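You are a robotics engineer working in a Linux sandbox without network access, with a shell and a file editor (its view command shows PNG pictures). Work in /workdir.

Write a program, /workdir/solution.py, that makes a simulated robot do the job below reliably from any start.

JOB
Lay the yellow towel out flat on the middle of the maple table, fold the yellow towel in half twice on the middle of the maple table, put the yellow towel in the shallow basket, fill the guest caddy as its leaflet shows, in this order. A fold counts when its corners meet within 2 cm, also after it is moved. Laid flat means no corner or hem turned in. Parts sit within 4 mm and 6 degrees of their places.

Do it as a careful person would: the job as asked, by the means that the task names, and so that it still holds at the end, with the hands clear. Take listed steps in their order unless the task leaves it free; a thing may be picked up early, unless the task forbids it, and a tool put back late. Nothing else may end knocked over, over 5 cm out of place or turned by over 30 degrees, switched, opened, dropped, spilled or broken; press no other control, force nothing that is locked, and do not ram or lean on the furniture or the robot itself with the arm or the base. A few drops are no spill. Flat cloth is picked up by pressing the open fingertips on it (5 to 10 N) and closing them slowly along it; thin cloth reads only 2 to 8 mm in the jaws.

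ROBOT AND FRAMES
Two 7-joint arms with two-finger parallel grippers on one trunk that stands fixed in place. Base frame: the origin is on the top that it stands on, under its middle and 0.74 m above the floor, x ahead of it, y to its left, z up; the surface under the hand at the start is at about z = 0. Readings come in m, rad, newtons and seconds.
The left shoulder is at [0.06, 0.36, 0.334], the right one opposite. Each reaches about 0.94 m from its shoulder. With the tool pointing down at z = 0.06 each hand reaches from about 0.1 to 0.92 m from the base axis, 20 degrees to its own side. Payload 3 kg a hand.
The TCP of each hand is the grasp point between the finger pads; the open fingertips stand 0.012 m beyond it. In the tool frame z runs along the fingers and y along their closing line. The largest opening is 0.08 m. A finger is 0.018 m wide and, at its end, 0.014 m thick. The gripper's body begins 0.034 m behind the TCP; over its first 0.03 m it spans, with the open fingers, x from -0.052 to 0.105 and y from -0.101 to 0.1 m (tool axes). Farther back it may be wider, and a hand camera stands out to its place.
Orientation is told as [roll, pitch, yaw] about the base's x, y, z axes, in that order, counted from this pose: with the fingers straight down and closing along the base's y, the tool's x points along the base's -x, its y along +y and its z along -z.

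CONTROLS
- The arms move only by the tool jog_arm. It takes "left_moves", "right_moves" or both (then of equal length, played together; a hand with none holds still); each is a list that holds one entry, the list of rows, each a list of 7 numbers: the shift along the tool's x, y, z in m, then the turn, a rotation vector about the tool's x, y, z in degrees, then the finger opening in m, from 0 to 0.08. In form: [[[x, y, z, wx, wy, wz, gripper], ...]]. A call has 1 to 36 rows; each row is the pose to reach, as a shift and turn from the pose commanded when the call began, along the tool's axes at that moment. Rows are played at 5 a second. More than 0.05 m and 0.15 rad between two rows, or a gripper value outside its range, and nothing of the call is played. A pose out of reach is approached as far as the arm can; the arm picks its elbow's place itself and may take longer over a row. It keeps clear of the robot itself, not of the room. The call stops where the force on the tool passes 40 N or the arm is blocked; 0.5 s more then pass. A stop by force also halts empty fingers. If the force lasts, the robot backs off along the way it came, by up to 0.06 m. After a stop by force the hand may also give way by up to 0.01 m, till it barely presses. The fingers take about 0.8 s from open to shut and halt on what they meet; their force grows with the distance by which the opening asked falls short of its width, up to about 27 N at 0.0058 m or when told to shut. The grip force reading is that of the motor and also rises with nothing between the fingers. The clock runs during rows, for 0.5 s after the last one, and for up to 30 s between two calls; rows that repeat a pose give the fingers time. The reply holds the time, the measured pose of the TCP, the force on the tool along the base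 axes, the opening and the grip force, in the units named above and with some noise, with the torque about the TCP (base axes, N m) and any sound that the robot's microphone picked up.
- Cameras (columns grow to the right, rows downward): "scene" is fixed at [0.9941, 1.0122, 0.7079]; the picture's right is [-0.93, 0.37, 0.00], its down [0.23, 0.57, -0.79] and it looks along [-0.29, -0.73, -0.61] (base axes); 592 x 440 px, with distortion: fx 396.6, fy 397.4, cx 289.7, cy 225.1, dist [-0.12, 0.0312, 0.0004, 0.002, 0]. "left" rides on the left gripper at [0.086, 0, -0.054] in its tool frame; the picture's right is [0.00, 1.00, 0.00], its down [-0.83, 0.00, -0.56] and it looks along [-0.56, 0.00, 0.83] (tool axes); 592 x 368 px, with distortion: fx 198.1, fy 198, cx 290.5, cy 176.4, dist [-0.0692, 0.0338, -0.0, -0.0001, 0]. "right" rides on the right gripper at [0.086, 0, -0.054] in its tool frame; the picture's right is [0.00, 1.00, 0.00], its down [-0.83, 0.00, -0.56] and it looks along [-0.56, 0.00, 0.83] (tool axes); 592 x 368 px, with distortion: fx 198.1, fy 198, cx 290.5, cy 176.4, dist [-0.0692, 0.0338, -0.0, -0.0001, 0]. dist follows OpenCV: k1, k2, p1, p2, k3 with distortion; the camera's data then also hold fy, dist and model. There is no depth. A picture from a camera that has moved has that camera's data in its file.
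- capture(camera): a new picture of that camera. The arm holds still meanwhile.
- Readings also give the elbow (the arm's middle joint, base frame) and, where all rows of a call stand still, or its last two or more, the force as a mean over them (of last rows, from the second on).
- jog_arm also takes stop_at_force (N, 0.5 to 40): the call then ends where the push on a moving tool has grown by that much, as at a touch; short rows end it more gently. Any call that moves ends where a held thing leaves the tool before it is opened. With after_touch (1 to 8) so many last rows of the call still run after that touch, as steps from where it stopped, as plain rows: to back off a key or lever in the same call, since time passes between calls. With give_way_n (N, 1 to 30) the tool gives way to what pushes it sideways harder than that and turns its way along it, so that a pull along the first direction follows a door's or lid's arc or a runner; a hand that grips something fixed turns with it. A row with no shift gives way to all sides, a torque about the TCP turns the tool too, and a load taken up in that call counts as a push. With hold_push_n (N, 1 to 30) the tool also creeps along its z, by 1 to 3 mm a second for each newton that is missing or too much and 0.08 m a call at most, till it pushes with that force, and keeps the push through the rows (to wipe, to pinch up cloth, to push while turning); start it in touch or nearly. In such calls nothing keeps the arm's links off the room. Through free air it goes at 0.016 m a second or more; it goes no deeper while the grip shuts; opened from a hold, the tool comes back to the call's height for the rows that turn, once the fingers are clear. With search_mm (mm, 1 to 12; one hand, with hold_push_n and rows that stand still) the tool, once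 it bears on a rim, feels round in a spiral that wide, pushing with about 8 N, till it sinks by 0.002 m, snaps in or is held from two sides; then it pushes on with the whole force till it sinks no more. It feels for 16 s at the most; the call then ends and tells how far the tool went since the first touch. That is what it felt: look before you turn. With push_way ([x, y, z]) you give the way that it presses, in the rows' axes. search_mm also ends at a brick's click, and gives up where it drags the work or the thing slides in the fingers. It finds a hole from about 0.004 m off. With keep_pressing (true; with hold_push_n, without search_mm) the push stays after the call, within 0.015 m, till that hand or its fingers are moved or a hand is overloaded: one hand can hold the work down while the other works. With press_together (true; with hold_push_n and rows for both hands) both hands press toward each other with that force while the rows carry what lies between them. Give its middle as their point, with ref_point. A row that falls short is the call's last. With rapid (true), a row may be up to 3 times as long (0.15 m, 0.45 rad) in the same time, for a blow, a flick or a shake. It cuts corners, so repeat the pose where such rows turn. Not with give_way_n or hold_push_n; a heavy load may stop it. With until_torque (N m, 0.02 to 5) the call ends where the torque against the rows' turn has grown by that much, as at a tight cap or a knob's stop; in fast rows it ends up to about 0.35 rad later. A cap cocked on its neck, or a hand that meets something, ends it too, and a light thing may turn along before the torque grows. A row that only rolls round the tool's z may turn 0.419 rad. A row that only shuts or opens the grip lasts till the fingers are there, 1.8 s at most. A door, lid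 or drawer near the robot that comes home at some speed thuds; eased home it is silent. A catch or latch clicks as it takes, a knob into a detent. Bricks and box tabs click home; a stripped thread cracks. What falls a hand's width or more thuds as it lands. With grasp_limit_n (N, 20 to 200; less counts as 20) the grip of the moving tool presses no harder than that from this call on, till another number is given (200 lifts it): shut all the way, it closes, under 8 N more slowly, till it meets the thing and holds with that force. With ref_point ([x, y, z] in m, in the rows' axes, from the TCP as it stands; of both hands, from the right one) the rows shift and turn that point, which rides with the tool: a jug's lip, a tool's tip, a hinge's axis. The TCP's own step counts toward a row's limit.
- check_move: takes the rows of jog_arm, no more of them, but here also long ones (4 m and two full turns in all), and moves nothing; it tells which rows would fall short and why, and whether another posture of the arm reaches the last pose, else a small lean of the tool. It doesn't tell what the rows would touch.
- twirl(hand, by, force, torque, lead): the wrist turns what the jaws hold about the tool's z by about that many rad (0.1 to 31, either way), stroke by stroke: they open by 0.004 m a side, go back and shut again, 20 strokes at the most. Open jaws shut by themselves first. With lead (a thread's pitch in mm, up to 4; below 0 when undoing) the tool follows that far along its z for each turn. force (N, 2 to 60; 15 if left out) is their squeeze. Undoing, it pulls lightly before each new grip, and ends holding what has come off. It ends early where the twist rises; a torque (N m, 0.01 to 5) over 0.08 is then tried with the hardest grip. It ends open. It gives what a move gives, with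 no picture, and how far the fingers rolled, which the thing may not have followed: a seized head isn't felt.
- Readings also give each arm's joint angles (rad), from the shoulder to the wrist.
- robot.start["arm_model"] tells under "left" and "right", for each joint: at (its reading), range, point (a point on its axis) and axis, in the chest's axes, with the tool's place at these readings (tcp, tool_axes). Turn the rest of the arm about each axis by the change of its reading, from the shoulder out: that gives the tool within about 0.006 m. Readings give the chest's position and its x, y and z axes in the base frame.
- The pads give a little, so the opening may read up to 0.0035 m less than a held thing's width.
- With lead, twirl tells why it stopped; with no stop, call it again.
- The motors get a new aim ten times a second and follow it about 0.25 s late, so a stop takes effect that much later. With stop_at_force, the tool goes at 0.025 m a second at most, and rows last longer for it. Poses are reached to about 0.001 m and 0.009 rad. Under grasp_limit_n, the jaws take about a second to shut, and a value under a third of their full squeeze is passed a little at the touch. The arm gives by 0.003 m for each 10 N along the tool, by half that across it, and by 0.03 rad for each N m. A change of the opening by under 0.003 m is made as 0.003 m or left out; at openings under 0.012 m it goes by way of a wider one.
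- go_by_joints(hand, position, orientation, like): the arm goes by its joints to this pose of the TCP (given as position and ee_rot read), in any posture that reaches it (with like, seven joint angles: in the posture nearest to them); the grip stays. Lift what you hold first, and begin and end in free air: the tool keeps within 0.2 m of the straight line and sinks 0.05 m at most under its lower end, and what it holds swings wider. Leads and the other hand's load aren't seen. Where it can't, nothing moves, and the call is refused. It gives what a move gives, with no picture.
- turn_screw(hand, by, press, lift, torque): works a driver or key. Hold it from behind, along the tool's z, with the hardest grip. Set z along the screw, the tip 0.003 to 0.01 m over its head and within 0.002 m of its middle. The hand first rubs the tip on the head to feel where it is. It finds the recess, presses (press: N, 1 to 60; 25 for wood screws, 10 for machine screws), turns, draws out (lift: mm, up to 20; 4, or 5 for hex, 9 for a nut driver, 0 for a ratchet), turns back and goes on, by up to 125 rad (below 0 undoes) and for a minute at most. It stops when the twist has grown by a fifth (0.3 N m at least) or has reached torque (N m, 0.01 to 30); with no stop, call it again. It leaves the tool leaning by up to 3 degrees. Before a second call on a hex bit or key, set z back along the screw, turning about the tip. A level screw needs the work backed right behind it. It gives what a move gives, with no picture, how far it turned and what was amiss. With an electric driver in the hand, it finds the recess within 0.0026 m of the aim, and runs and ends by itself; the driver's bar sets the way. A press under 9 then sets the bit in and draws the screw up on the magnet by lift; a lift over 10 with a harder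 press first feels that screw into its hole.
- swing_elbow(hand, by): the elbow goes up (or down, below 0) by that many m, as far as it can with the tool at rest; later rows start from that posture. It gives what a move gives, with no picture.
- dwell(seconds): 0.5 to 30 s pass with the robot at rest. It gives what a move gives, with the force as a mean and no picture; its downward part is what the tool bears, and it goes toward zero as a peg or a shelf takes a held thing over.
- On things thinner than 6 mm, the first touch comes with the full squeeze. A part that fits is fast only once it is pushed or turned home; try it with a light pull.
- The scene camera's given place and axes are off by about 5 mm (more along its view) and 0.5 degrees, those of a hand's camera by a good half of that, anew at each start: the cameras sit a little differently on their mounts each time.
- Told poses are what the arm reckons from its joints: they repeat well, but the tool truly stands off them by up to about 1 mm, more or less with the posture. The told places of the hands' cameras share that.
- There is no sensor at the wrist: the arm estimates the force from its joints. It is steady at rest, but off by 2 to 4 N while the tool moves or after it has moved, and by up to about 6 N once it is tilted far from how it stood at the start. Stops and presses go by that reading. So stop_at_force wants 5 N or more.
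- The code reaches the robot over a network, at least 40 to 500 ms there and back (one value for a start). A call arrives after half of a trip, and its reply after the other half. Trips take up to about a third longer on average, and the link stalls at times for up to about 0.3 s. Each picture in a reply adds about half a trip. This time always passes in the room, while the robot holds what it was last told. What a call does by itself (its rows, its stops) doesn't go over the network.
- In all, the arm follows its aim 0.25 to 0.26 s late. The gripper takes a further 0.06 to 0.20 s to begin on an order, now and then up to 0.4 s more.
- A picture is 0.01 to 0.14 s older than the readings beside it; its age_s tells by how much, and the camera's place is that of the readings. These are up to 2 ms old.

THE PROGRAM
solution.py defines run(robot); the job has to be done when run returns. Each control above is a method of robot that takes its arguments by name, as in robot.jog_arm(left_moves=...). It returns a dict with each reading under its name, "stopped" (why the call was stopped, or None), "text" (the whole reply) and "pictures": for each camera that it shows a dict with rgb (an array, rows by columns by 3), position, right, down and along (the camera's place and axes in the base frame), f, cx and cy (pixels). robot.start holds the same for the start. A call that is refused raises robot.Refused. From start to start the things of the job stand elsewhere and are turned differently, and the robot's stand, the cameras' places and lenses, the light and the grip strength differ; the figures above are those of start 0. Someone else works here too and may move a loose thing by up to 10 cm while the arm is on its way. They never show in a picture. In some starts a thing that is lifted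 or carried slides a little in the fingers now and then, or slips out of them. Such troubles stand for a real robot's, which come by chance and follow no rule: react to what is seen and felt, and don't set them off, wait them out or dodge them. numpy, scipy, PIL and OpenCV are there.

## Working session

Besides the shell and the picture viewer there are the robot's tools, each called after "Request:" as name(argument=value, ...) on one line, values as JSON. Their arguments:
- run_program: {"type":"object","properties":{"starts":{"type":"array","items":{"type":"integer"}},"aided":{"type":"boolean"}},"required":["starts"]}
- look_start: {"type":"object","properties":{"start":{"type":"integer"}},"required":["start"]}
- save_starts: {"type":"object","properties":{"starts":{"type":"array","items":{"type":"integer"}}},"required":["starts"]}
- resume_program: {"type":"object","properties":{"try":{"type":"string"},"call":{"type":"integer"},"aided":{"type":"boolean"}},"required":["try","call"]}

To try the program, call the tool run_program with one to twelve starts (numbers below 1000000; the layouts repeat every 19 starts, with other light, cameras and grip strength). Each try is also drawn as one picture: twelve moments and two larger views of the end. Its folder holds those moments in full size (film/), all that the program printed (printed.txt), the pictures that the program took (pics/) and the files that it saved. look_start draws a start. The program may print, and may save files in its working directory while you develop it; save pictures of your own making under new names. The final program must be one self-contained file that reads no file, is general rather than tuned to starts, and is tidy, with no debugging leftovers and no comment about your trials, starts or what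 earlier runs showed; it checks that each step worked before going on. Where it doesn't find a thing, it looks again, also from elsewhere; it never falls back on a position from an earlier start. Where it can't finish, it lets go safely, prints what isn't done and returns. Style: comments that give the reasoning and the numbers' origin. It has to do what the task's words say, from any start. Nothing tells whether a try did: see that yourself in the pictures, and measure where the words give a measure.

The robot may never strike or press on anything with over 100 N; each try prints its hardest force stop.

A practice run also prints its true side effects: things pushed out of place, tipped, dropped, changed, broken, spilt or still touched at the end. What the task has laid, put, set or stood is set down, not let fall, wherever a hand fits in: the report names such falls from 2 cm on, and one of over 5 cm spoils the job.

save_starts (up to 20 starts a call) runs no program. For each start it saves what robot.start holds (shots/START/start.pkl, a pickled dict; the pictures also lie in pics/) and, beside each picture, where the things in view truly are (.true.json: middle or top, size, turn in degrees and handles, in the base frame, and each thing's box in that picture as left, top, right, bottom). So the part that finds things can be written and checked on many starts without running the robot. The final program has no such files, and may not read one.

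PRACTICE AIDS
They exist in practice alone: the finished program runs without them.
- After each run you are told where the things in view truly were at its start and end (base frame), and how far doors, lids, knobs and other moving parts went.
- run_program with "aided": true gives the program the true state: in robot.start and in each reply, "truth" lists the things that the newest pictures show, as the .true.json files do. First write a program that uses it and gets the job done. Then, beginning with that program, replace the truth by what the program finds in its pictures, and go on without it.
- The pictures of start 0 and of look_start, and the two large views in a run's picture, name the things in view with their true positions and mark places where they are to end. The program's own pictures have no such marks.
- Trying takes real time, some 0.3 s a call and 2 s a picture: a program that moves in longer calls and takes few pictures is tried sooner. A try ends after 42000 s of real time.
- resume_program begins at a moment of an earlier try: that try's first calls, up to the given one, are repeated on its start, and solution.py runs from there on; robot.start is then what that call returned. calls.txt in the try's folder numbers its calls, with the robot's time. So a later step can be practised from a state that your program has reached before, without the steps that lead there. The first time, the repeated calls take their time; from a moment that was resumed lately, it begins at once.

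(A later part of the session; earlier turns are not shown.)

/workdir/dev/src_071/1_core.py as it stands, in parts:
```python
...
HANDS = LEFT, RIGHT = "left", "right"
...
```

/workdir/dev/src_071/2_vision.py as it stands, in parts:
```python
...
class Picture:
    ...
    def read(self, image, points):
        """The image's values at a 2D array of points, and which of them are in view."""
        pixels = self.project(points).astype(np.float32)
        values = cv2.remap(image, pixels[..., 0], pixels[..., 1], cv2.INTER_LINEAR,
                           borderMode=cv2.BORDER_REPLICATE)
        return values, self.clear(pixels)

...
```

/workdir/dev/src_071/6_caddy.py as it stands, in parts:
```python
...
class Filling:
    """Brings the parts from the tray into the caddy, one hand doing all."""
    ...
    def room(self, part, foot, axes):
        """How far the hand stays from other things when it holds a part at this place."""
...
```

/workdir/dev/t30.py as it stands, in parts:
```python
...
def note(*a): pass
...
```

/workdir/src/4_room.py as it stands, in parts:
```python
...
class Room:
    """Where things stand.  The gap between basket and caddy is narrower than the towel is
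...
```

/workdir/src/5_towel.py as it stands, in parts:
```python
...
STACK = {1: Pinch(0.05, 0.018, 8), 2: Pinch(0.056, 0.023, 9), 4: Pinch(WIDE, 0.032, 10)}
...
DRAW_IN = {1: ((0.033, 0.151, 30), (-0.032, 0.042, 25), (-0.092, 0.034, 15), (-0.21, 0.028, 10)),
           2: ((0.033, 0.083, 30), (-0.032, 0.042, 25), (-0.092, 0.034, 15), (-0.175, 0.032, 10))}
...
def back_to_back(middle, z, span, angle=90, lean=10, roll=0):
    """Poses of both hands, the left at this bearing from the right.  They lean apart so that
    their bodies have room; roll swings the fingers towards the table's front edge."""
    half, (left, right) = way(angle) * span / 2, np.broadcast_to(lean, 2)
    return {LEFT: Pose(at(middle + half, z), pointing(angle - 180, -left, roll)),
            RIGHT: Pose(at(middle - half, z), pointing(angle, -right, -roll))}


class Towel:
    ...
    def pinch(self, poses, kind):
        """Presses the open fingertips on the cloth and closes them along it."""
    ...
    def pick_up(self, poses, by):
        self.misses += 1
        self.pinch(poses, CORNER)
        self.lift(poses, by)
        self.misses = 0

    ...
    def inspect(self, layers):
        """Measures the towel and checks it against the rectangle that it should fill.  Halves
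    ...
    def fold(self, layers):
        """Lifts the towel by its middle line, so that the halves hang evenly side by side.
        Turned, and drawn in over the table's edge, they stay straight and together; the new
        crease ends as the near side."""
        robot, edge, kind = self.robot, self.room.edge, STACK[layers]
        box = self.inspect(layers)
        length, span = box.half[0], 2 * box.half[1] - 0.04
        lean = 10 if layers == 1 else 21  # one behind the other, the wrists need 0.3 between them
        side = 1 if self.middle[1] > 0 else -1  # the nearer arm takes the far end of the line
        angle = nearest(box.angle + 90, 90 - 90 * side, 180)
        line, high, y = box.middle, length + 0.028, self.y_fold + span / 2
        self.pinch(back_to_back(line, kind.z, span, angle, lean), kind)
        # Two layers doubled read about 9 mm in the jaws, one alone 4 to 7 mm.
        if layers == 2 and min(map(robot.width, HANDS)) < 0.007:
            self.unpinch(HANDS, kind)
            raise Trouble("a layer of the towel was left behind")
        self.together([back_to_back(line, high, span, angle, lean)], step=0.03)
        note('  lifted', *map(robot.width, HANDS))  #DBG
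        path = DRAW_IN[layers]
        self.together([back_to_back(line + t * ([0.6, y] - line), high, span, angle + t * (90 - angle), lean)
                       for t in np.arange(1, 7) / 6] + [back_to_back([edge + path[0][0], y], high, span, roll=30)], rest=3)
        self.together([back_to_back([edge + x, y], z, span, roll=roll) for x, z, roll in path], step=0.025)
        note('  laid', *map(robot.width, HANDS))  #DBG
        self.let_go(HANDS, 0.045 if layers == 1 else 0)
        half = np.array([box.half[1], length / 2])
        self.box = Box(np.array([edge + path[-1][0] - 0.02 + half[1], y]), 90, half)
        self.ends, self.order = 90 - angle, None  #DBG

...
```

```bash
cd /workdir; tail -40 runs/071_start806/log.txt | cut -c1-220; cat runs/071_start806/printed.txt | tail; sed -n 1,140p src/2_vision.py
```

```text
SHORT stopped in row 3 (right hand): the held thing left the tool; the commanded pose is now the measured one [0.572,-0.186,0.152,0.571,-0.186,0.152] [0.0,0.3,0.3,2.3,-0.1,0.6,-2.0]
Trouble: stopped in row 3 (right hand): the held thing left the tool; the commanded pose is now the measured one. 
  T trouble t=545 [3.3,62.9,-127.2] [0.575, -0.123, 0.025] [-0.009, 0.06] 90
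tray merit 0.34
cup merit 0.34 share 0.38 foot 0.0044
cup merit 0.33 share 0.50 foot 0.0040
cup grip 20 10 0 [7.0,8.0]
  measured 0.2292 [-0.8,-0.3,2.9]
Trouble: the cup does not stand where it should. 
  T trouble t=564 [-45.2,34.5,-101.0] [0.575, -0.123, 0.025] [-0.009, 0.06] 90
tray merit 0.34
cup merit 0.33 share 0.40 foot 0.0030
cup merit 0.34 share 0.55 foot 0.0033
cup grip 20 10 0 [6.3,8.0]
  measured 0.2812 [-0.3,0.5,3.9]
Trouble: the cup does not stand where it should. 
  T trouble t=581 [-46.3,34.7,-100.3] [0.575, -0.123, 0.025] [-0.009, 0.06] 90
tray merit 0.33
cup merit 0.35 share 0.49 foot -0.0010
cup grip 140 140 0 [8.0,8.0]
  measured 0.1979 [1.6,4.1,-3.3]
Trouble: the cup does not stand where it should. 
  T trouble t=593 [148.5,161.2,-99.0] [0.575, -0.123, 0.025] [-0.009, 0.06] 90
tray merit 0.32
cup merit 0.33 share 0.38 foot 0.0027
cup merit 0.32 share 0.49 foot 0.0039
cup grip 20 10 0 [6.9,8.0]
  measured 0.2292 [0.9,0.2,2.3]
Trouble: the cup does not stand where it should. 
  T trouble t=612 [-46.1,34.2,-99.5] [0.575, -0.123, 0.025] [-0.009, 0.06] 90
tray merit 0.33
cup merit 0.35 share 0.43 foot 0.0023
cup merit 0.32 share 0.49 foot 0.0044
cup grip 20 10 0 [7.4,8.0]
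  measured 0.25 [1.691,1.525,0.294]
Trouble: the cup does not stand where it should. 
  T trouble t=630 [-45.2,34.2,-100.3] [0.575, -0.123, 0.025] [-0.009, 0.06] 90
basket merit 1.50 [0.495,0.416] 10
basket now (array([0.495, 0.416]), np.float64(10.0)) (array([0.501, 0.415]), np.float64(10.0)) 642.2
END t=642/1527  [[386,439,12],[382,474,11],[383,471,17],[379,455,29]] 0.26 GAP4 35
Trouble: stopped in row 3 (right hand): the held thing left the tool; the commanded pose is now the measured one.
Trouble: the cup does not stand where it should.
Trouble: the cup does not stand where it should.
Trouble: the cup does not stand where it should.
Trouble: the cup does not stand where it should.
Trouble: the cup does not stand where it should.
Giving up, as the cup does not stand where it should.  Not done: fill the guest caddy.

# ------------------------------------------------------------------------------ pictures

CLEAR_ROWS = 226  # below this row a hand's camera sees its own fingers


class Picture:
    """A hand camera's picture, with its pose corrected by the measured mounting error."""

    def __init__(self, data, mount):
        self.data, self.rgb = data, data["rgb"]
        told = np.column_stack([data["right"], data["down"], data["along"]])
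        self.eye = np.array(data["position"]) + told @ mount[:3]
        self.axes = told @ Rotation.from_rotvec(mount[3:]).as_matrix()
        self.matrix = np.array([[data["f"], 0, data["cx"]], [0, data["fy"], data["cy"]], [0, 0, 1]])
        self.smooth = self.tint = None

    def project(self, points):
        local = (points - self.eye) @ self.axes
        x, y = (local[..., i] / np.maximum(local[..., 2], 1e-3) for i in (0, 1))
        k1, k2, p1, p2, k3 = self.data["dist"]
        r2 = np.minimum(x * x + y * y, 6.0)
        k = 1 + r2 * (k1 + r2 * (k2 + r2 * k3))
        bent = np.stack([x * k + 2 * p1 * x * y + p2 * (r2 + 2 * x * x),
                         y * k + 2 * p2 * x * y + p1 * (r2 + 2 * y * y)], axis=-1)
        return bent * self.matrix.diagonal()[:2] + self.matrix[:2, 2]

    def rays(self, pixels):
        flat = cv2.undistortPointsIter(np.reshape(pixels, (-1, 1, 2)).astype(float), self.matrix,
                                       np.array(self.data["dist"], float), None, None, (3, 30, 1e-6))
        return at(flat[:, 0], 1) @ self.axes.T

    def on_plane(self, pixels, z):
        rays = self.rays(pixels)
        return self.eye[:2] + rays[:, :2] * (z - self.eye[2]) / np.minimum(rays[:, 2:], -0.1)

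    def clear(self, pixels):
        return ((pixels > 2) & (pixels < [self.rgb.shape[1] - 3, CLEAR_ROWS])).all(axis=-1)

    def read(self, image, points):
        """The image's values at a 2D array of points, and which of them are in view."""
        pixels = self.project(points).astype(np.float32)
        values = cv2.remap(image, pixels[..., 0], pixels[..., 1], cv2.INTER_LINEAR,
                           borderMode=cv2.BORDER_REPLICATE)
        return values, self.clear(pixels)

    def colours(self):
        if self.smooth is None:
            self.smooth = cv2.GaussianBlur(self.rgb.astype(np.float32), (0, 0), 0.7)
        return self.smooth

    def tints(self):
        """log(R/G), log(B/G) and log G, less those of the maple table.  This takes out
        the exposure and the colour cast, and most of the shadows."""
        if self.tint is None:
            red, green, blue = cv2.split(np.log(self.colours() + 8))
            tint = cv2.merge([red - green, blue - green, green])
            some = tint[:CLEAR_ROWS:3, ::3].reshape(-1, 3)
            wood = some[(np.abs(some[:, :2] - [0.37, -0.42]) < 0.22).all(axis=1)]
            self.tint = tint - np.float32(np.median(wood, 0) if len(wood) > 200 else [0.33, -0.41, 4.5])
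        return self.tint


# Colours as ranges of the first two tints.
HUES = {"green": ((-3.0, -0.5), (-1.5, 0.15)), "orange": ((0.22, 0.9), (-1.5, -0.05)),
        "pink": ((0.05, 0.5), (0.28, 0.65)), "purple": ((-0.1, 0.6), (0.7, 3.0)),
        "blue": ((-3.0, -0.48), (0.38, 3.0)), "white": ((-0.42, -0.13), (0.1, 0.5))}


def hue(picture, name):
    (a0, a1), (b0, b1) = HUES[name]
    return np.float32(cv2.inRange(picture.tints(), (a0, b0, -9), (a1, b1, 9)) > 0)


class Sheet:
    """A map of the table round a point; rows run along x and columns along y."""

    def __init__(self, middle, half, cell):
        self.cell = cell
        self.xy = middle[:2] + self.offsets(*half)

    def offsets(self, half_x, half_y):
        x, y = (np.arange(-round(h / self.cell), round(h / self.cell) + 1) for h in (half_x, half_y))
        return np.stack(np.meshgrid(x, y, indexing="ij"), axis=-1) * self.cell

    def draw(self, picture, image, z):
        values, seen = picture.read(image, at(self.xy, z))
        return values * seen.reshape(seen.shape + (1,) * (values.ndim - 2))

    def peak(self, scores):
        cell = np.unravel_index(np.argmax(scores), scores.shape)
        return float(scores[cell]), self.xy[cell]

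    def find_box(self, half, angles, score):
        """The best pose of a rectangular thing.  score gets the map's offsets in the
        thing's frame, to build its stencils from, and returns a map of merits."""
        offsets = self.offsets(*[np.hypot(*half) + 0.025] * 2)

        def best(trials):
            return max(((*self.peak(score(offsets @ spin(a))), a) for a in trials), key=lambda t: t[0])
        merit, middle, angle = best(best(angles)[2] + np.arange(-4, 5))
        return merit, Box(middle, float(angle), np.array(half))


def mean_under(values, stencil):
    """For every cell, the mean of a map under a stencil that is centred there."""
    weights = np.float32(stencil) / max(np.count_nonzero(stencil), 1)
    return cv2.filter2D(np.float32(values), -1, weights, borderType=cv2.BORDER_CONSTANT)


def band(distance, low, high):
    return (distance > low) & (distance <= high)


def find_front_edge(picture):
    """x of the table's front edge: the line along y across which the brightness jumps at
    most places."""
    sheet = Sheet(np.array([0.75, picture.eye[1]]), (0.15, 0.35), 0.002)
    light, seen = picture.read(picture.tints(), at(sheet.xy, 0))
    jump = np.abs(ndimage.gaussian_filter1d(light, 1.2, axis=0, order=1)).sum(axis=-1) * seen
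    return float(sheet.xy[np.argmax(np.percentile(jump, 35, axis=1)), 0, 0])


BASKET_HALF, BASKET_FLOOR, BASKET_RIM = (0.153, 0.118), 0.008, 0.046


def find_basket(picture):
    """Wicker is the only thing here with a strong fine pattern in the colours of wood.  Its
    braided rim, 13 mm wide, looks like the table, but the walls within it are dark."""
    tints = picture.tints()
    light = np.ascontiguousarray(tints[..., 2])
    wood = (np.abs(tints[..., 0]) < 0.2) & (tints[..., 1] < 0.15)
    rough = np.minimum(np.abs(light - cv2.medianBlur(light, 5)) / 0.05, 1) * wood
    dark = np.clip(cv2.GaussianBlur(light, (0, 0), 5) - light, -0.2, 0.2) / 0.2 * wood
    sheet = Sheet(picture.eye + [0.03, 0, 0], (0.33, 0.35), 0.003)
    rough, dark = (sheet.draw(picture, np.float32(image), BASKET_RIM - 0.004) for image in (rough, dark))

    def score(local):
        gap = beyond_box(local, BASKET_HALF) + 0.013
        return (mean_under(rough, band(gap, -0.025, 0)) - mean_under(rough, band(gap, 0.01, 0.03))
```

```bash
cd /workdir; sed -n 140,406p src/2_vision.py; grep -n -B8 -A2 "held thing left" runs/071_start806/log.txt | cut -c1-200 | tail -60
```

```text
        return (mean_under(rough, band(gap, -0.025, 0)) - mean_under(rough, band(gap, 0.01, 0.03))
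                + mean_under(dark, band(gap, -0.01, 0)) - mean_under(dark, band(gap, 0, 0.01)))
    merit, basket = sheet.find_box(BASKET_HALF, range(-45, 135, 6), score)
    note('basket merit %.2f' % merit, basket.middle, basket.angle)  #DBG
    return basket if merit > 1.05 else None  # a basket in full view has 1.3 or more


def find_tray(picture):
    """The grey tray with what stands on it: a rectangle that is not the colour of wood."""
    tints, half = picture.tints(), (0.11, 0.075)
    sheet = Sheet(picture.eye, (0.25, 0.35), 0.004)
    grey = sheet.draw(picture, np.float32((tints[..., 1] > 0.15) & (tints[..., 2] < 0.1)), 0.012)
    grey -= sheet.draw(picture, np.float32(tints[..., 1] > 0.8), 0.012)

    def score(local):
        gap = beyond_box(local, half)
        return mean_under(grey, gap < 0) - mean_under(np.abs(grey), band(gap, 0.004, 0.024))
    merit, tray = sheet.find_box(half, range(0, 180, 6), score)
    note('tray merit %.2f' % merit)  #DBG
    return tray if merit > 0.25 else None


def find_tub(picture):
    """Points of the blue tub that stands beyond the basket."""
    sheet = Sheet(picture.eye + [0, 0.25, 0], (0.4, 0.3), 0.008)
    blue = ndimage.binary_opening(sheet.draw(picture, hue(picture, "blue"), 0.03) > 0.5, iterations=2)
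    return sheet.xy[blue & ~ndimage.binary_erosion(blue)]


# ------------------------------------------------------------------------------ round things

RED, GREEN, BLUE = range(3)
# A level circle, this high over a thing's foot.  Each of its edges has a radius and is
# brighter outside (+1) or inside (-1) in the channel that shows it best.
Rim = namedtuple("Rim", "height channel edges")
# hold is the TCP's height over the foot: enough for the fingertips to stay above the seat.
Part = namedtuple("Part", "name hue radius height hold seat rim")
CAP = Rim(0.078, BLUE, ((0.01, -1),))
# In the order of the leaflet, each with the seat that it shows, in the caddy's frame.
PARTS = (
    Part("shampoo", "green", 0.015, 0.078, 0.052, (-0.076, 0.033, 0.005), CAP),
    Part("body wash", "orange", 0.015, 0.078, 0.052, (-0.030, 0.033, 0.005), CAP),
    Part("lotion", "pink", 0.015, 0.078, 0.052, (0.016, 0.033, 0.005), CAP),
    Part("candle", "purple", 0.021, 0.043, 0.037, (0.069, 0.032, 0.005),
         Rim(0.0428, GREEN, ((0.0184, -1),))),
    Part("dish", "blue", 0.028, 0.022, 0.026, (-0.048, -0.026, 0.005),
         Rim(0.0207, BLUE, ((0.0247, 1), (0.028, -1)))),
    Part("soap", "white", 0.0205, 0.022, 0.0235, (-0.048, -0.026, 0.019),
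         Rim(0.0205, RED, ((0.0201, -1),))),
    Part("cup", "white", 0.025, 0.070, 0.052, (0.036, -0.028, 0.005),
         Rim(0.0707, BLUE, ((0.0218, 1),))))
CANDLE, DISH, SOAP = PARTS[3:6]
RECESSED = tuple(part for part in PARTS if part is not SOAP)  # the soap's seat is the dish
CADDY_HALF, CADDY_TOP, TRAY_FLOOR = (0.1, 0.062), 0.015, 0.004
PLAY = 0.0008  # a recess is this much wider in radius than its part
SPOKES = 48


def rim_pixels(picture, middle, radius, sign, reach, channel):
    """Where a level circle's edge crosses each of its spokes, searched within reach."""
    steps = np.arange(-reach, reach, 0.0001)
    points = at(middle[:2] + circle(SPOKES)[:, None] * (radius + steps)[:, None], middle[2])
    colours, seen = picture.read(picture.colours(), points)
    slope = sign * ndimage.gaussian_filter1d(colours[..., channel], 4, axis=1, order=1)
    crests = (slope == ndimage.maximum_filter1d(slope, 7, axis=1)) & seen
    crests[:, :2] = crests[:, -2:] = False
    merit = slope * crests * (1 - 0.5 * (steps / reach) ** 2)
    good = merit.max(axis=1) > 0.12  # grey levels in 0.1 mm; grain stays below this
    return picture.project(points[np.arange(SPOKES), merit.argmax(axis=1)][good])


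def robust_fit(misses, start, scale):
    return optimize.least_squares(misses, start, loss="cauchy", f_scale=scale, x_scale=0.001).x


def fit_rim(pictures, foot, rim):
    """The foot under a rim, refined, and the share of spokes that agree with it.  From one
    picture the height stays as given, from several it is measured."""
    middle, free = foot + UP * rim.height, 3 if len(pictures) > 1 else 2
    for reach in (0.004, 0.0025, 0.0015):
        found = [(p, radius, rim_pixels(p, middle, radius, sign, reach, rim.channel))
                 for p in pictures for radius, sign in rim.edges]
        found = [f for f in found if len(f[2]) > 8]
        if len({id(f[0]) for f in found}) < free - 1:
            return foot, 0.0

        def misses(guess):
            x, y, z = *guess, *middle[free:]
            return np.concatenate([np.linalg.norm(p.on_plane(pixels, z) - [x, y], axis=1) - radius
                                   for p, radius, pixels in found])
        middle[:free] = robust_fit(misses, middle[:free], reach / 5)
    agree = np.count_nonzero(np.abs(misses(middle[:free])) < 0.0006)
    return middle - UP * rim.height, agree / (SPOKES * len(pictures) * len(rim.edges))


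def fit_caddy(pictures, caddy, parts, mount=None):
    """The caddy's pose from the rims of these parts' recesses, the share of spokes that
    agree, and the camera's mounting error, which is solved for if a start for it is given."""
    state = np.r_[caddy.middle, np.radians(caddy.angle), () if mount is None else mount]

    def unpack(state):
        views = pictures if mount is None else [Picture(p.data, state[3:]) for p in pictures]
        return Box(state[:2], np.degrees(state[2]), caddy.half), views
    for reach in (0.008, 0.004, 0.002):
        box, views = unpack(state)
        found = [np.vstack([np.column_stack([pixels, np.tile([*part.seat[:2], part.radius + PLAY], (len(pixels), 1))])
                            for part in parts for pixels in
                            [rim_pixels(view, at(box.place(part.seat[:2]), CADDY_TOP), part.radius + PLAY, 1, reach, RED)]])
                 for view in views]
        if min(map(len, found)) < 12:
            return caddy, 0.0, mount

        def misses(state):
            box, views = unpack(state)
            return np.concatenate([
                np.linalg.norm(v.on_plane(f[:, :2], CADDY_TOP) - box.place(f[:, 2:4]), axis=1) - f[:, 4]
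                for v, f in zip(views, found)] + [0.05 * state[3:]])
        state = robust_fit(misses, state, reach / 6)
    share = np.count_nonzero(np.abs(misses(state)) < 0.0007) / SPOKES / len(parts) / len(pictures)
    return unpack(state)[0], share, state[3:]


def find_caddy(picture, empty, angles=range(-180, 180, 6)):
    """The caddy by its bamboo, which is lighter and yellower than the table, and by the dark
    rims and coloured floors of the recesses that are still empty."""
    sheet = Sheet(picture.eye + [0.1, 0, 0], (0.22, 0.3), 0.003)
    tints = sheet.draw(picture, picture.tints(), CADDY_TOP)
    bamboo = np.clip(-tints[..., 1] * 5, -1, 1) * (np.abs(tints[..., 1]) < 0.4)
    light = np.clip(tints[..., 2] - cv2.GaussianBlur(tints[..., 2], (0, 0), 4), -0.2, 0.2) / 0.2
    floors = {part: sheet.draw(picture, hue(picture, part.hue), 0.009) for part in empty if part.rim is CAP}

    def score(local):
        gap = beyond_box(local, CADDY_HALF)
        rims = {p: np.linalg.norm(local - p.seat[:2], axis=-1) - p.radius - PLAY for p in RECESSED}
        merit = (mean_under(bamboo, (gap < 0) & (np.min(list(rims.values()), axis=0) > 0))
                 - mean_under(bamboo, band(gap, 0, 0.02))) / 2
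        if empty:
            rim = np.min([rims[p] for p in empty], axis=0)
            merit += mean_under(light, band(rim, 0, 0.005)) - mean_under(light, band(rim, -0.005, 0))
        return merit + sum(mean_under(floor, rims[p] < -0.003) for p, floor in floors.items()) / 3
    merit, caddy = sheet.find_box(CADDY_HALF, angles, score)
    note('caddy merit %.2f' % merit)  #DBG
    return caddy if merit > 0.3 else None


def find_part(pictures, part, around, span, foot=TRAY_FLOOR):
    """Where a part's foot stands, or None.  All pictures must show a circle of its size at
    its height, and its colour on the body below."""
    sheet, rim = Sheet(around, (span, span), 0.002), part.rim
    offsets = sheet.offsets(0.044, 0.044)
    radii = np.linalg.norm(offsets, axis=-1)
    rounds, tinted = [], []
    for picture in pictures:
        light = sheet.draw(picture, np.log(picture.colours()[..., rim.channel] + 20), foot + rim.height)
        slopes = [ndimage.gaussian_filter1d(light, 0.7, axis=axis, order=1) for axis in (0, 1)]
        strength = np.hypot(*slopes) + 0.03
        ring = sum(sign * (np.abs(radii - r) < 0.0015) / r for r, sign in rim.edges)[..., None] * offsets
        rounds.append(sum(mean_under(slopes[i] / strength, ring[..., i]) for i in (0, 1)))
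        body = sheet.draw(picture, hue(picture, part.hue), foot + 0.68 * part.height)
        tinted.append(mean_under(body, radii < part.radius + 0.002))
    enough = 0.08 if part is CANDLE else 0.25  # from above, a candle shows little of its glass
    colour = np.minimum(np.mean(tinted, 0) / enough, 1)
    merit, xy = sheet.peak((np.mean(rounds, 0) + np.min(rounds, 0)) / 2 * colour * (colour > 0.5))
    place, share = fit_rim(pictures, at(xy, foot), rim)
    note(part.name, 'merit %.2f share %.2f foot %.4f' % (merit, share, place[2]))  #DBG
    return place if merit > 0.15 and share > 0.45 and abs(place[2] - foot) < 0.008 else None


# ------------------------------------------------------------------------------ cloth

TOWEL_HALF = np.array([0.208, 0.136])
LAYER = 0.0065  # what each layer of the towel adds to the height
STEP = 0.002  # between the points of an outline


def yellowness(picture):
    """About 0 on wood, 0.65 on the towel and 0.35 in its deepest shadows."""
    tints = picture.tints()
    return -(tints[..., 0] + tints[..., 1]) * (tints[..., 0] > -0.45)


def towel_mask(picture):
    yellow = yellowness(picture)
    patches, count = ndimage.label(yellow > 0.31)
    sizes = np.bincount(patches[yellow > 0.48], minlength=count + 1)
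    return ndimage.binary_fill_holes(patches == sizes.argmax()) if sizes.max() > 150 else None


def find_outline(picture, z=0.005):
    """The towel's outline on a level plane, as points in counter-clockwise order."""
    mask = towel_mask(picture)
    if mask is None:
        return None
    fine = cv2.resize(cv2.GaussianBlur(np.float32(mask), (0, 0), 0.7), None, fx=3, fy=3) > 0.5
    contour = max(cv2.findContours(np.uint8(fine), cv2.RETR_EXTERNAL, cv2.CHAIN_APPROX_NONE)[0], key=len)
    points = ndimage.gaussian_filter1d(picture.on_plane((contour[:, 0] - 1) / 3, z), 2, axis=0, mode="wrap")
    points = np.vstack([points, points[0]])[::1 if cv2.contourArea(np.float32(points), True) > 0 else -1]
    run = np.r_[0, np.cumsum(np.linalg.norm(np.diff(points, axis=0), axis=1))]
    return np.column_stack([np.interp(np.arange(0, run[-1], STEP), run, c) for c in points.T])


def share_open(outline):
    """How much of the towel's area the outline encloses."""
    return cv2.contourArea(np.float32(outline)) / (4 * TOWEL_HALF.prod())


def depth_in(outline, points):
    contour = np.float32(outline * 1000)
    return np.array([cv2.pointPolygonTest(contour, tuple(p * 1000), True) for p in points]) / 1000


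# sides: the directions in which the outline leaves the point, forwards and backwards.
# flaw is 0 for a right angle between straight sides and below 1 for a likely true corner.
Tip = namedtuple("Tip", "xy sides flaw")


def find_tips(outline):
    def opening(steps):
        back, ahead = (np.roll(outline, s, axis=0) - outline for s in (steps, -steps))
        return (bearing(back.T) - bearing(ahead.T)) % 360
    angles, tips = (opening(6) + opening(12)) / 2, []
    for i in np.flatnonzero((angles == ndimage.minimum_filter1d(angles, 15, mode="wrap")) & (angles < 140)):
        legs = [outline[(i + s * np.arange(3, 21)) % len(outline)] for s in (1, -1)]
        sides = [unit(leg[-4:].mean(axis=0) - leg[:4].mean(axis=0)) for leg in legs]
        bend = max(np.abs((leg - leg.mean(axis=0)) @ [-s[1], s[0]]).max() for leg, s in zip(legs, sides))
        tips.append(Tip(outline[i], sides, abs(np.degrees(np.arccos(sides[0] @ sides[1])) - 88) / 30 + bend / 0.005))
    return tips


def trace_hem(picture, tip, side):
    """Follows the hem that leaves a corner, along the outline and on over other cloth, where
    it throws a thin shadow.  Returns its points and how clear it is, from 0 to 1."""
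    along, across = tip.sides[side], way(bearing(tip.sides[side]) + (-90 if side else 90))
    s, t = np.arange(0, 0.44, 0.004), np.arange(-0.15, 0.15, 0.001)
    points = tip.xy + s[:, None, None] * along + t[:, None] * across
    cloth = picture.read(np.float32(towel_mask(picture)), at(points, LAYER))[0]
    light = ndimage.gaussian_filter1d(picture.read(picture.tints(), at(points, LAYER))[0][..., 2], 1, axis=0)

    def beside(values, steps):
        return np.roll(values, -steps, axis=-1)
    shadow = (np.minimum(beside(light, 4), beside(light, -5)) - light) * beside(cloth, 4)
    signs = np.maximum(beside(cloth, 3) - beside(cloth, -3), np.clip(shadow / 0.06, 0, 1))
    total, moves = [-np.abs(t) * 1000], []
    for row in signs[1:]:
        options = np.array([beside(total[-1], k) - 0.1 * k * k for k in range(-2, 3)])
        moves.append(options.argmax(axis=0) - 2)
        total.append(options.max(axis=0) + row - 0.4)
    end, lane = np.unravel_index(np.argmax(total), signs.shape)
    lanes = [lane]
    for move in moves[:end][::-1]:
        lanes.insert(0, (lanes[0] + move[lanes[0]]) % len(t))
    return points[np.arange(end + 1), lanes], signs[np.arange(end + 1), lanes].mean()


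def fit_cloth(outline):
    """The rectangle that fits an outline, with its long side first, and the largest distance
    of the outline from it or of its corners from the outline."""
    middle, size, angle = cv2.minAreaRect(np.float32(outline))
    if size[0] < size[1]:
        size, angle = size[::-1], angle + 90

    start = np.r_[middle, np.radians(angle), np.divide(size, 2)]

    def unpack(state):
        return Box(state[:2], nearest(np.degrees(state[2]), 90, 180), state[3:])
    box = unpack(robust_fit(lambda state: np.r_[unpack(state).gap(outline), 0.1 * (state - start)], start, 0.003))
    return box, max(np.abs(box.gap(outline)).max(), -depth_in(outline, box.corners()).min())
109-soap grip 120 140 12 [8.0,8.0]
110-  measured 1 [-0.6,-0.043,-1.012]
111-  seat 0.6667 0.7083 [-0.645,1.149]
112-  down [-0.277,0.318,-1.235] [-0.8,-1.2,3.3]
113-  measured 0.9792 [0.547,0.464,-0.624]
114-  T seated t=534 [-0.6,-1.3,-95.0] [0.64, -0.144, 0.03] [0.019, 0.041] 0
115-cup grip 140 140 0 [8.0,8.0]
116-  measured 0.9167 [0.033,-0.697,1.264]
117:SHORT stopped in row 3 (right hand): the held thing left the tool; the commanded pose is now the measured one [0.572,-0.186,0.152,0.571,-0.186,0.152] [0.0,0.3,0.3,2.3,-0.1,0.6,-2.0]
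118:Trouble: stopped in row 3 (right hand): the held thing left the tool; the commanded pose is now the measured one. 
119-  T trouble t=545 [3.3,62.9,-127.2] [0.575, -0.123, 0.025] [-0.009, 0.06] 90
120-tray merit 0.34
```

```bash
cd /workdir; grep -n "let_go(HANDS\|^DRAW_IN\|^           2:\|^STACK\|line, high" dev/src_06[5-9]/5_towel.py dev/src_07*/5_towel.py | cut -c1-210; python3 dev/t24.py 071; python3 dev/t24.py 070; grep -h "^S " runs/071_start80[0157]/log.txt | cut -c1-150
```

```text
dev/src_067/5_towel.py:8:STACK = {1: Pinch(0.05, 0.018, 8), 2: Pinch(0.056, 0.023, 10), 4: Pinch(WIDE, 0.032, 10)}
dev/src_067/5_towel.py:10:STACK[2], STACK[4] = STACK[2]._replace(push=10 + 4 * int(_V[0])), STACK[4]._replace(push=10 + 6 * int(_V[1]))  #DBG
dev/src_067/5_towel.py:253:        self.let_go(HANDS)
dev/src_067/5_towel.py:291:        self.let_go(HANDS)
dev/src_067/5_towel.py:346:        self.together([back_to_back(line, high, span, angle, lean)], step=0.03)
dev/src_067/5_towel.py:357:        self.let_go(HANDS)
dev/src_070/5_towel.py:8:STACK = {1: Pinch(0.05, 0.018, 8), 2: Pinch(0.056, 0.023, 9), 4: Pinch(WIDE, 0.032, 10)}
dev/src_070/5_towel.py:11:DRAW_IN = {1: ((0.033, 0.151, 30), (-0.032, 0.042, 25), (-0.092, 0.034, 15), (-0.21, 0.028, 10)),
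dev/src_070/5_towel.py:12:           2: ((0.033, 0.108, 30), (-0.092, 0.11, 21), (-0.142, 0.085, 17), (-0.182, 0.055, 13), (-0.2, 0.033, 10))}
dev/src_070/5_towel.py:266:        self.let_go(HANDS)
dev/src_070/5_towel.py:304:        self.let_go(HANDS)
dev/src_070/5_towel.py:353:        line, high, y = box.middle, length + 0.028, self.y_fold + span / 2
dev/src_070/5_towel.py:359:        self.together([back_to_back(line, high, span, angle, lean)], step=0.03)
dev/src_070/5_towel.py:367:        self.let_go(HANDS)
dev/src_071/5_towel.py:8:STACK = {1: Pinch(0.05, 0.018, 8), 2: Pinch(0.056, 0.023, 9), 4: Pinch(WIDE, 0.032, 10)}
dev/src_071/5_towel.py:11:DRAW_IN = {1: ((0.033, 0.151, 30), (-0.032, 0.042, 25), (-0.092, 0.034, 15), (-0.21, 0.028, 10)),
dev/src_071/5_towel.py:12:           2: ((0.033, 0.108, 30), (-0.092, 0.11, 21), (-0.142, 0.085, 17), (-0.182, 0.055, 13), (-0.2, 0.033, 10))}
dev/src_071/5_towel.py:268:        self.let_go(HANDS)
dev/src_071/5_towel.py:306:        self.let_go(HANDS)
dev/src_071/5_towel.py:357:        line, high, y = box.middle - 0.002 * way(angle + 90), length + 0.028, self.y_fold + span / 2
dev/src_071/5_towel.py:363:        self.together([back_to_back(line, high, span, angle, lean)], step=0.03)
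dev/src_071/5_towel.py:371:        self.let_go(HANDS, 0.045 if layers == 1 else 0)
800 2 [0,2] [4,1] [-1  5] f9
800   4   out -16  -1   1  -9  along   5   1  -1   9  gap 19 [-2  4] f8
801 2 [2,1] [2,1] [0 3] f5
801   4   out -16  -3   3  -7  along   5   1  -1   8  gap 19 [-1  4] f9
802 2 [1,3] [3,4] [0 5] f5
802   4   out -16 -39  39 -11  along 100  -4   4 102  gap 111 [ 8 33] f38
802 2 [1,1] [7,2] [0 6] f6
802   4   out -16  -4   4  -7  along   4   1  -1   7  gap 20 [-1  3] f8
803 2 [1,3] [3,3] [0 5] f5
803 2 [1,2] [5,5] [-6  2] f5
803 2 [2,1] [6,7] [-7  1] f7
803 2 [2,1] [8,2] [-2  7] f5
803   4   out -20  -4   4 -13  along   9   1  -1  12  gap 25 [-2  7] f11
804 2 [-35,21] [6,24] [7 4] f14
804 2 [-32,23] [8,24] [5 1] f18
804 2 [-1,-2] [6,-1] [2 6] f7
804 2 [0,0] [6,-2] [-3  3] f7
804 2 [-1,-2] [6,-2] [-4  1] f10
805 2 [3,2] [3,4] [-2  4] f7
805   4   out -18  -1   1 -10  along   7   2  -2   6  gap 21 [0 4] f10
806 2 [3,3] [4,0] [-1  5] f4
806   4   out -17  -1   1  -8  along   6   0   0   9  gap 18 [-2  4] f8
807 2 [2,1] [1,-1] [0 4] f7
807   4   out -18  -2   2  -4  along   7   3  -3   5  gap 22 [1 2] f9
808 2 [0,2] [2,2] [2 4] f6
808   4   out -18  -1   1 -12  along   7   1  -1  10  gap 22 [0 5] f11
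809 2 [1,0] [3,0] [1 4] f6
809   4   out -16   0   0 -14  along   2   1  -1   6  gap 17 [-2  3] f9
810 2 [3,-1] [4,0] [0 5] f6
810   4   out -13  -3   3  -7  along   1   1  -1   7  gap 15 [-1  4] f8
811 2 [1,2] [3,2] [0 4] f7
811   4   out -17  -1   1 -11  along   4   0   0   9  gap 18 [-1  4] f9
table 11 mean out -17  -2   2  -9 along   5   1  -1   8 sd out   2   1   1   3 along   2   1   1   2
700 2 [8,-2] [2,-1] [0 3] f6
700   4   out -14  -3   3   1  along   5   0   0   6  gap 18 [1 0] f7
701 2 [4,-2] [4,-1] [-3  5] f8
701   4   out -14  -3   3   0  along   4   1  -1   8  gap 18 [1 2] f8
704 2 [9,0] [2,-1] [2 8] f15
705 2 [1,3] [5,2] [2 4] f6
705   4   out -20  -1   1  -6  along   3   1  -1   7  gap 22 [2 6] f9
706 2 [3,1] [3,-1] [0 5] f5
706   4   out -25  -2   2  -4  along  13   2  -2   5  gap 31 [1 3] f8
707 2 [7,0] [5,1] [1 2] f16
708 2 [7,-1] [3,1] [0 4] f6
708   4   out -15  -3   3  -5  along   7   2  -2   8  gap 20 [0 4] f8
709 2 [6,-3] [3,-2] [-1  3] f6
709   4   out -10  -1   1   2  along   2  -1   1   4  gap 12 [-1  1] f9
710 2 [3,0] [8,2] [-1  5] f19
718 2 [2,2] [3,3] [-1  4] f11
718   4   out -15  -3   3  -5  along   3   1  -1   6  gap 18 [1 6] f9
table 7 mean out -16  -2   2  -2 along   5   1  -1   6 sd out   5   1   1   3 along   4   1   1   1
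S start out -16  -1   1  -9 | along   5   1  -1   9 | z   3   3  10  20 | gap 19 | in  95 100 tcp 149.6 w 46.2 open 0.27 t=346
S pinch out -17  -1   1 -13 | along   7   1  -1  11 | z   3   3  10  22 | gap 19 | in  91  80 tcp 25.0 w 18.7 open 0.20 t=357
S hang  out -17  -4   4  11 | along -13  -2   2  11 | z  61  64  75 101 | gap 37 | in  87  34 tcp 160.8 w 18.0 open 0.14 t=360
S down  out  -1  -1   1 -15 | along -19  -2   2  16 | z  12  12  20  34 | gap 38 | in  76  94 tcp 36.8 w 17.6 open 0.20 t=369
S open  out   1   0   0 -17 | along -19  -2   2  14 | z  11  12  19  29 | gap 37 | in  85 118 tcp 118.9 w 79.6 open 0.24 t=374
S pat   out   3   0   0 -18 | along -18  -1   1  13 | z  11  12  19  29 | gap 37 | in  90  86 tcp 117.0 w 79.6 open 0.26 t=391
S start out -16  -3   3  -7 | along   5   1  -1   8 | z   3   4   9  20 | gap 19 | in  99  96 tcp 150.2 w 46.0 open 0.27 t=373
S pinch out -16  -2   2  -8 | along   6   1  -1   3 | z   3   3   8  22 | gap 20 | in  92  82 tcp 23.4 w 19.6 open 0.21 t=382
S hang  out -20  -5   5   8 | along   0  -2   2   4 | z  64  67  77 101 | gap 28 | in  90  38 tcp 159.5 w 18.4 open 0.14 t=385
S down  out  -2  -4   4 -15 | along  -6   2  -2   6 | z  11  15  20  30 | gap 21 | in  99  76 tcp 35.3 w 17.5 open 0.21 t=393
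S open  out  -2  -3   3 -16 | along  -6   3  -3   6 | z  11  14  21  29 | gap 21 | in 104 102 tcp 116.9 w 80.0 open 0.24 t=399
S pat   out  -2  -3   3 -15 | along  -6   2  -2   6 | z  11  14  21  29 | gap 20 | in  98  83 tcp 115.5 w 80.0 open 0.27 t=414
S start out -18  -1   1 -10 | along   7   2  -2   6 | z   3   3   9  16 | gap 21 | in  96  98 tcp 149.8 w 45.8 open 0.26 t=366
S pinch out -17  -1   1 -12 | along   8   2  -2   8 | z   3   3   9  17 | gap 21 | in  92  77 tcp 27.2 w 18.9 open 0.20 t=376
S hang  out -11  -4   4   8 | along  -9  -3   3   8 | z  62  62  75  99 | gap 25 | in  90  26 tcp 159.8 w 18.2 open 0.14 t=378
S down  out  -4   3  -3 -23 | along -13  -7   7  25 | z  11  14  17  25 | gap 43 | in  73  96 tcp 38.6 w 17.6 open 0.20 t=386
S open  out  -3   4  -4 -25 | along -13  -6   6  19 | z  11  15  18  21 | gap 39 | in  83 120 tcp 119.5 w 79.7 open 0.25 t=392
S pat   out  -2   4  -4 -27 | along -14  -5   5  17 | z  11  15  18  21 | gap 40 | in  87  97 tcp 115.9 w 79.7 open 0.26 t=408
S start out -18  -2   2  -4 | along   7   3  -3   5 | z   3   3  10  20 | gap 22 | in  97  97 tcp 149.8 w 45.7 open 0.27 t=524
S pinch out -17  -1   1  -5 | along   8   3  -3   3 | z   3   3  10  20 | gap 21 | in  93  83 tcp 26.1 w 19.4 open 0.21 t=534
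S hang  out  -9  -5   5  11 | along   2   0   0   3 | z  61  55  66  83 | gap 20 | in  89  28 tcp 158.7 w 17.6 open 0.14 t=537
S down  out -18   0   0  -3 | along   8   0   0   0 | z  11  11  18  30 | gap 20 | in  85  93 tcp 39.0 w 17.5 open 0.20 t=545
S open  out -20   0   0  -6 | along   6   0   0   1 | z  11  11  18  28 | gap 21 | in  92 118 tcp 117.6 w 79.9 open 0.26 t=551/workdir/dev/t24.py:24: RuntimeWarning: Mean of empty slice.
  for n,X in(('table',T),('basket',B)): print(n,len(X),'mean out',I(X.mean(0)[:,0]),'along',I(X.mean(0)[:,1]),'sd out',I(X.std(0)[:,0]),'along',I(X.std(0)[:,1]))
numpy/_core/_methods.py:144: RuntimeWarning: invalid value encountered in scalar divide
  ret = ret.dtype.type(ret / rcount)
Traceback (most recent call last):
  File "/workdir/dev/t24.py", line 24, in <module>
    for n,X in(('table',T),('basket',B)): print(n,len(X),'mean out',I(X.mean(0)[:,0]),'along',I(X.mean(0)[:,1]),'sd out',I(X.std(0)[:,0]),'along',I(X.std(0)[:,1]))
                                                                      ~~~~~~~~~^^^^^
IndexError: invalid index to scalar variable.
/workdir/dev/t24.py:24: RuntimeWarning: Mean of empty slice.
  for n,X in(('table',T),('basket',B)): print(n,len(X),'mean out',I(X.mean(0)[:,0]),'along',I(X.mean(0)[:,1]),'sd out',I(X.std(0)[:,0]),'along',I(X.std(0)[:,1]))
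numpy/_core/_methods.py:144: RuntimeWarning: invalid value encountered in scalar divide
  ret = ret.dtype.type(ret / rcount)
Traceback (most recent call last):
  File "/workdir/dev/t24.py", line 24, in <module>
    for n,X in(('table',T),('basket',B)): print(n,len(X),'mean out',I(X.mean(0)[:,0]),'along',I(X.mean(0)[:,1]),'sd out',I(X.std(0)[:,0]),'along',I(X.std(0)[:,1]))
                                                                      ~~~~~~~~~^^^^^
IndexError: invalid index to scalar variable.
```

```bash
cd /workdir; python3 dev/t24.py 067 2>/dev/null | grep -v "^[0-9]* 2 "; python3 dev/t24.py 066 2>/dev/null | grep -v "^[0-9]* 2 "; grep -n "DRAW_IN" -A2 dev/src_067/5_towel.py | head -8; sed -n 335,360p dev/src_067/5_towel.py
```

```text
600   4   out -20  -1   1 -15  along   5   0   0  10  gap 21 [0 5] f12
600     B out -13  -2   2 -12  along  15   2  -2  14  gap 23 [-1  2] f8
601   4   out -13  -3   3 -13  along   7   3  -3   8  gap 20 [2 2] f12
601     B out  23  11 -11  12  along -24 -12  12 -18  gap 50 [-18   0] f27
603   4   out -17  -4   4 -14  along   7   2  -2  10  gap 22 [0 5] f13
603     B out -17  -4   4 -14  along  19   4  -4  14  gap 31 [-2  4] f10
604   4   out -14  -1   1  -5  along   3  -1   1   5  gap 15 [3 4] f10
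604     B out  -9  -1   1  -5  along  -5  -3   3   6  gap 13 [-9  4] f11
605   4   out -100   0   0 -97  along 145  -3   3 150  gap 181 [12 56] f63
605   4   out -24  -1   1 -16  along  11  -2   2  13  gap 27 [0 9] f12
605     B out -21  -2   2 -13  along  17  -2   2  15  gap 27 [-4  3] f10
606   4   out -10  -3   3 -10  along   4   1  -1   4  gap 13 [-4  5] f9
606     B out  -8  -3   3  -9  along   0  -4   4   5  gap 12 [1 1] f10
607   4   out -13  -2   2 -10  along  10   7  -7   6  gap 23 [-1  2] f13
607     B out  10   2  -2  12  along  -3  -4   4 -24  gap 31 [-2  3] f11
608   4   out -104   0   0 -106  along 138  -4   4 144  gap 182 [10 56] f67
609   4   out -18  -1   1 -15  along   4   0   0   9  gap 20 [0 6] f13
609   4   out -18  -6   6 -17  along   4   1  -1   8  gap 24 [1 8] f13
610   4   out -14  -3   3 -14  along   5   2  -2  13  gap 23 [2 5] f15
611   4   out -18  -2   2 -13  along   8   3  -3   9  gap 22 [1 5] f13
table 11 mean out -16  -3   3 -13 along   6   1  -1   9 sd out   4   1   1   3 along   3   2   2   3
basket 6 mean out -10  -2   2  -7 along   7  -1   1   5 sd out  10   2   2   9 along  10   3   3  13
a,s,b,d   4   0   0   0 T  21  18  21  15  26  12  20  20  23  21  21 B  21  28  15  25  13  34
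a,s,b,d   5   2   0   0 T  19  20  21  13  23  15  17  20  25  23  19 B  21  25  16  22  14  33
a,s,b,d   4   0   5   0 T  20  18  19  12  24  13  16  20  23  21  16 B  18  24  13  24  12  34
a,s,b,d   5   2   4   3 T  20  20  21  10  22  14  18  19  25  23  19 B  20  24  12  21  14  33
[6, 5, 2, 4] T  22  23  24  11  24  17  20  22  28  26  21 B  23  27  15  22  17  31
[6, 5, 4, 6] T  23  23  24  12  24  17  21  22  28  26  21 B  23  27  14  22  17  31
[7, 4, 4, 6] T  22  22  22  12  23  17  21  21  27  24  20 B  21  25  12  21  16  33
[8, 4, 4, 6] T  22  21  22  12  23  17  21  22  26  23  20 B  21  25  13  20  16  34
[7, 4, 4, 4] T  22  22  22  11  23  16  19  21  27  24  20 B  21  25  14  21  16  33
        box = self.inspect(layers)
        length, span = box.half[0], 2 * box.half[1] - 0.04
        lean = 10 if layers == 1 else 21  # one behind the other, the wrists need 0.3 between them
        side = 1 if self.middle[1] > 0 else -1  # the nearer arm takes the far end of the line
        angle = nearest(box.angle + 90, 90 - 90 * side, 180)
        # The lower of two layers only rises well into a pinch that is set on its own middle.
        line, skew = (box.middle, -SKEW * side) if layers == 1 else (box.middle - [0, side * SHIFT / 2], 0)
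        self.pinch(back_to_back(line, kind.z, span, angle, lean, skew=skew), kind)
        # Two layers doubled read 8 mm and more in the jaws, one alone 7 mm at the most.
        whole = layers == 1 or min(map(robot.width, HANDS)) > 0.007
        high, y, near = length + 0.028, self.y_fold + span / 2, edge - 0.21
        self.together([back_to_back(line, high, span, angle, lean)], step=0.03)
        note('  lifted', kind.push, *map(robot.width, HANDS))  #DBG
        if not whole or not all(map(self.holds, HANDS)):
            raise Trouble("a layer of the towel was left behind")
        # The hanging stack is 3 cm thick at its foot, and all of it has to clear the edge.
        self.together([back_to_back(line + t * ([0.6, y] - line), high, span, angle + t * (90 - angle), lean)
                       for t in np.arange(1, 7) / 6] + [back_to_back([edge + 0.033, y], high, span, roll=30)], rest=3)
        path = ((edge + 0.033, high - 0.085, 30), (edge - 0.032, 0.042, 25), (edge - 0.092, 0.034, 15),
                (near, 0.024 + 0.004 * layers, 10))
        self.together([back_to_back([x, y], z, span, roll=roll) for x, z, roll in path], step=0.025)
        note('  laid', *map(robot.width, HANDS))  #DBG
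        self.let_go(HANDS)
        half = np.array([box.half[1], length / 2])
        self.box, self.ends = Box(np.array([near - 0.02 + half[1], y]), 90, half), 90 - angle
```

```bash
cd /workdir; python3 - <<'E'
p='src/5_towel.py'; s=open(p).read()
s=s.replace('''        robot, edge, kind = self.robot, self.room.edge, STACK[layers]
        box = self.inspect(layers)
''','''        robot, edge, kind = self.robot, self.room.edge, STACK[layers]
        kind = kind._replace(opening=kind.opening + 0.012 * min(self.misses, 2), push=kind.push + min(self.misses, 1))
        box = self.inspect(layers)
''')
s=s.replace('''        self.pinch(back_to_back(line, kind.z, span, angle, lean), kind)
        # Two''','''        self.misses += 1
        self.pinch(back_to_back(line, kind.z, span, angle, lean), kind)
        # Two''')
s=s.replace('''        note('  lifted', *map(robot.width, HANDS))  #DBG
        path = DRAW_IN[layers]
''','''        note('  lifted', *map(robot.width, HANDS))  #DBG
        self.misses, path = 0, DRAW_IN[layers]
''')
open(p,'w').write(s)
E
cat > dev/m_nocaddy.py <<'E'
_CAP=720
Filling.run=lambda self:None
Room.return_caddy=lambda self:None
E
python3 build.py dev/m_nocaddy.py; rm -rf dev/src_072; cp -r src dev/src_072; python3 dev/t30.py | grep -c towel
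```

```text
1702 lines
19
```

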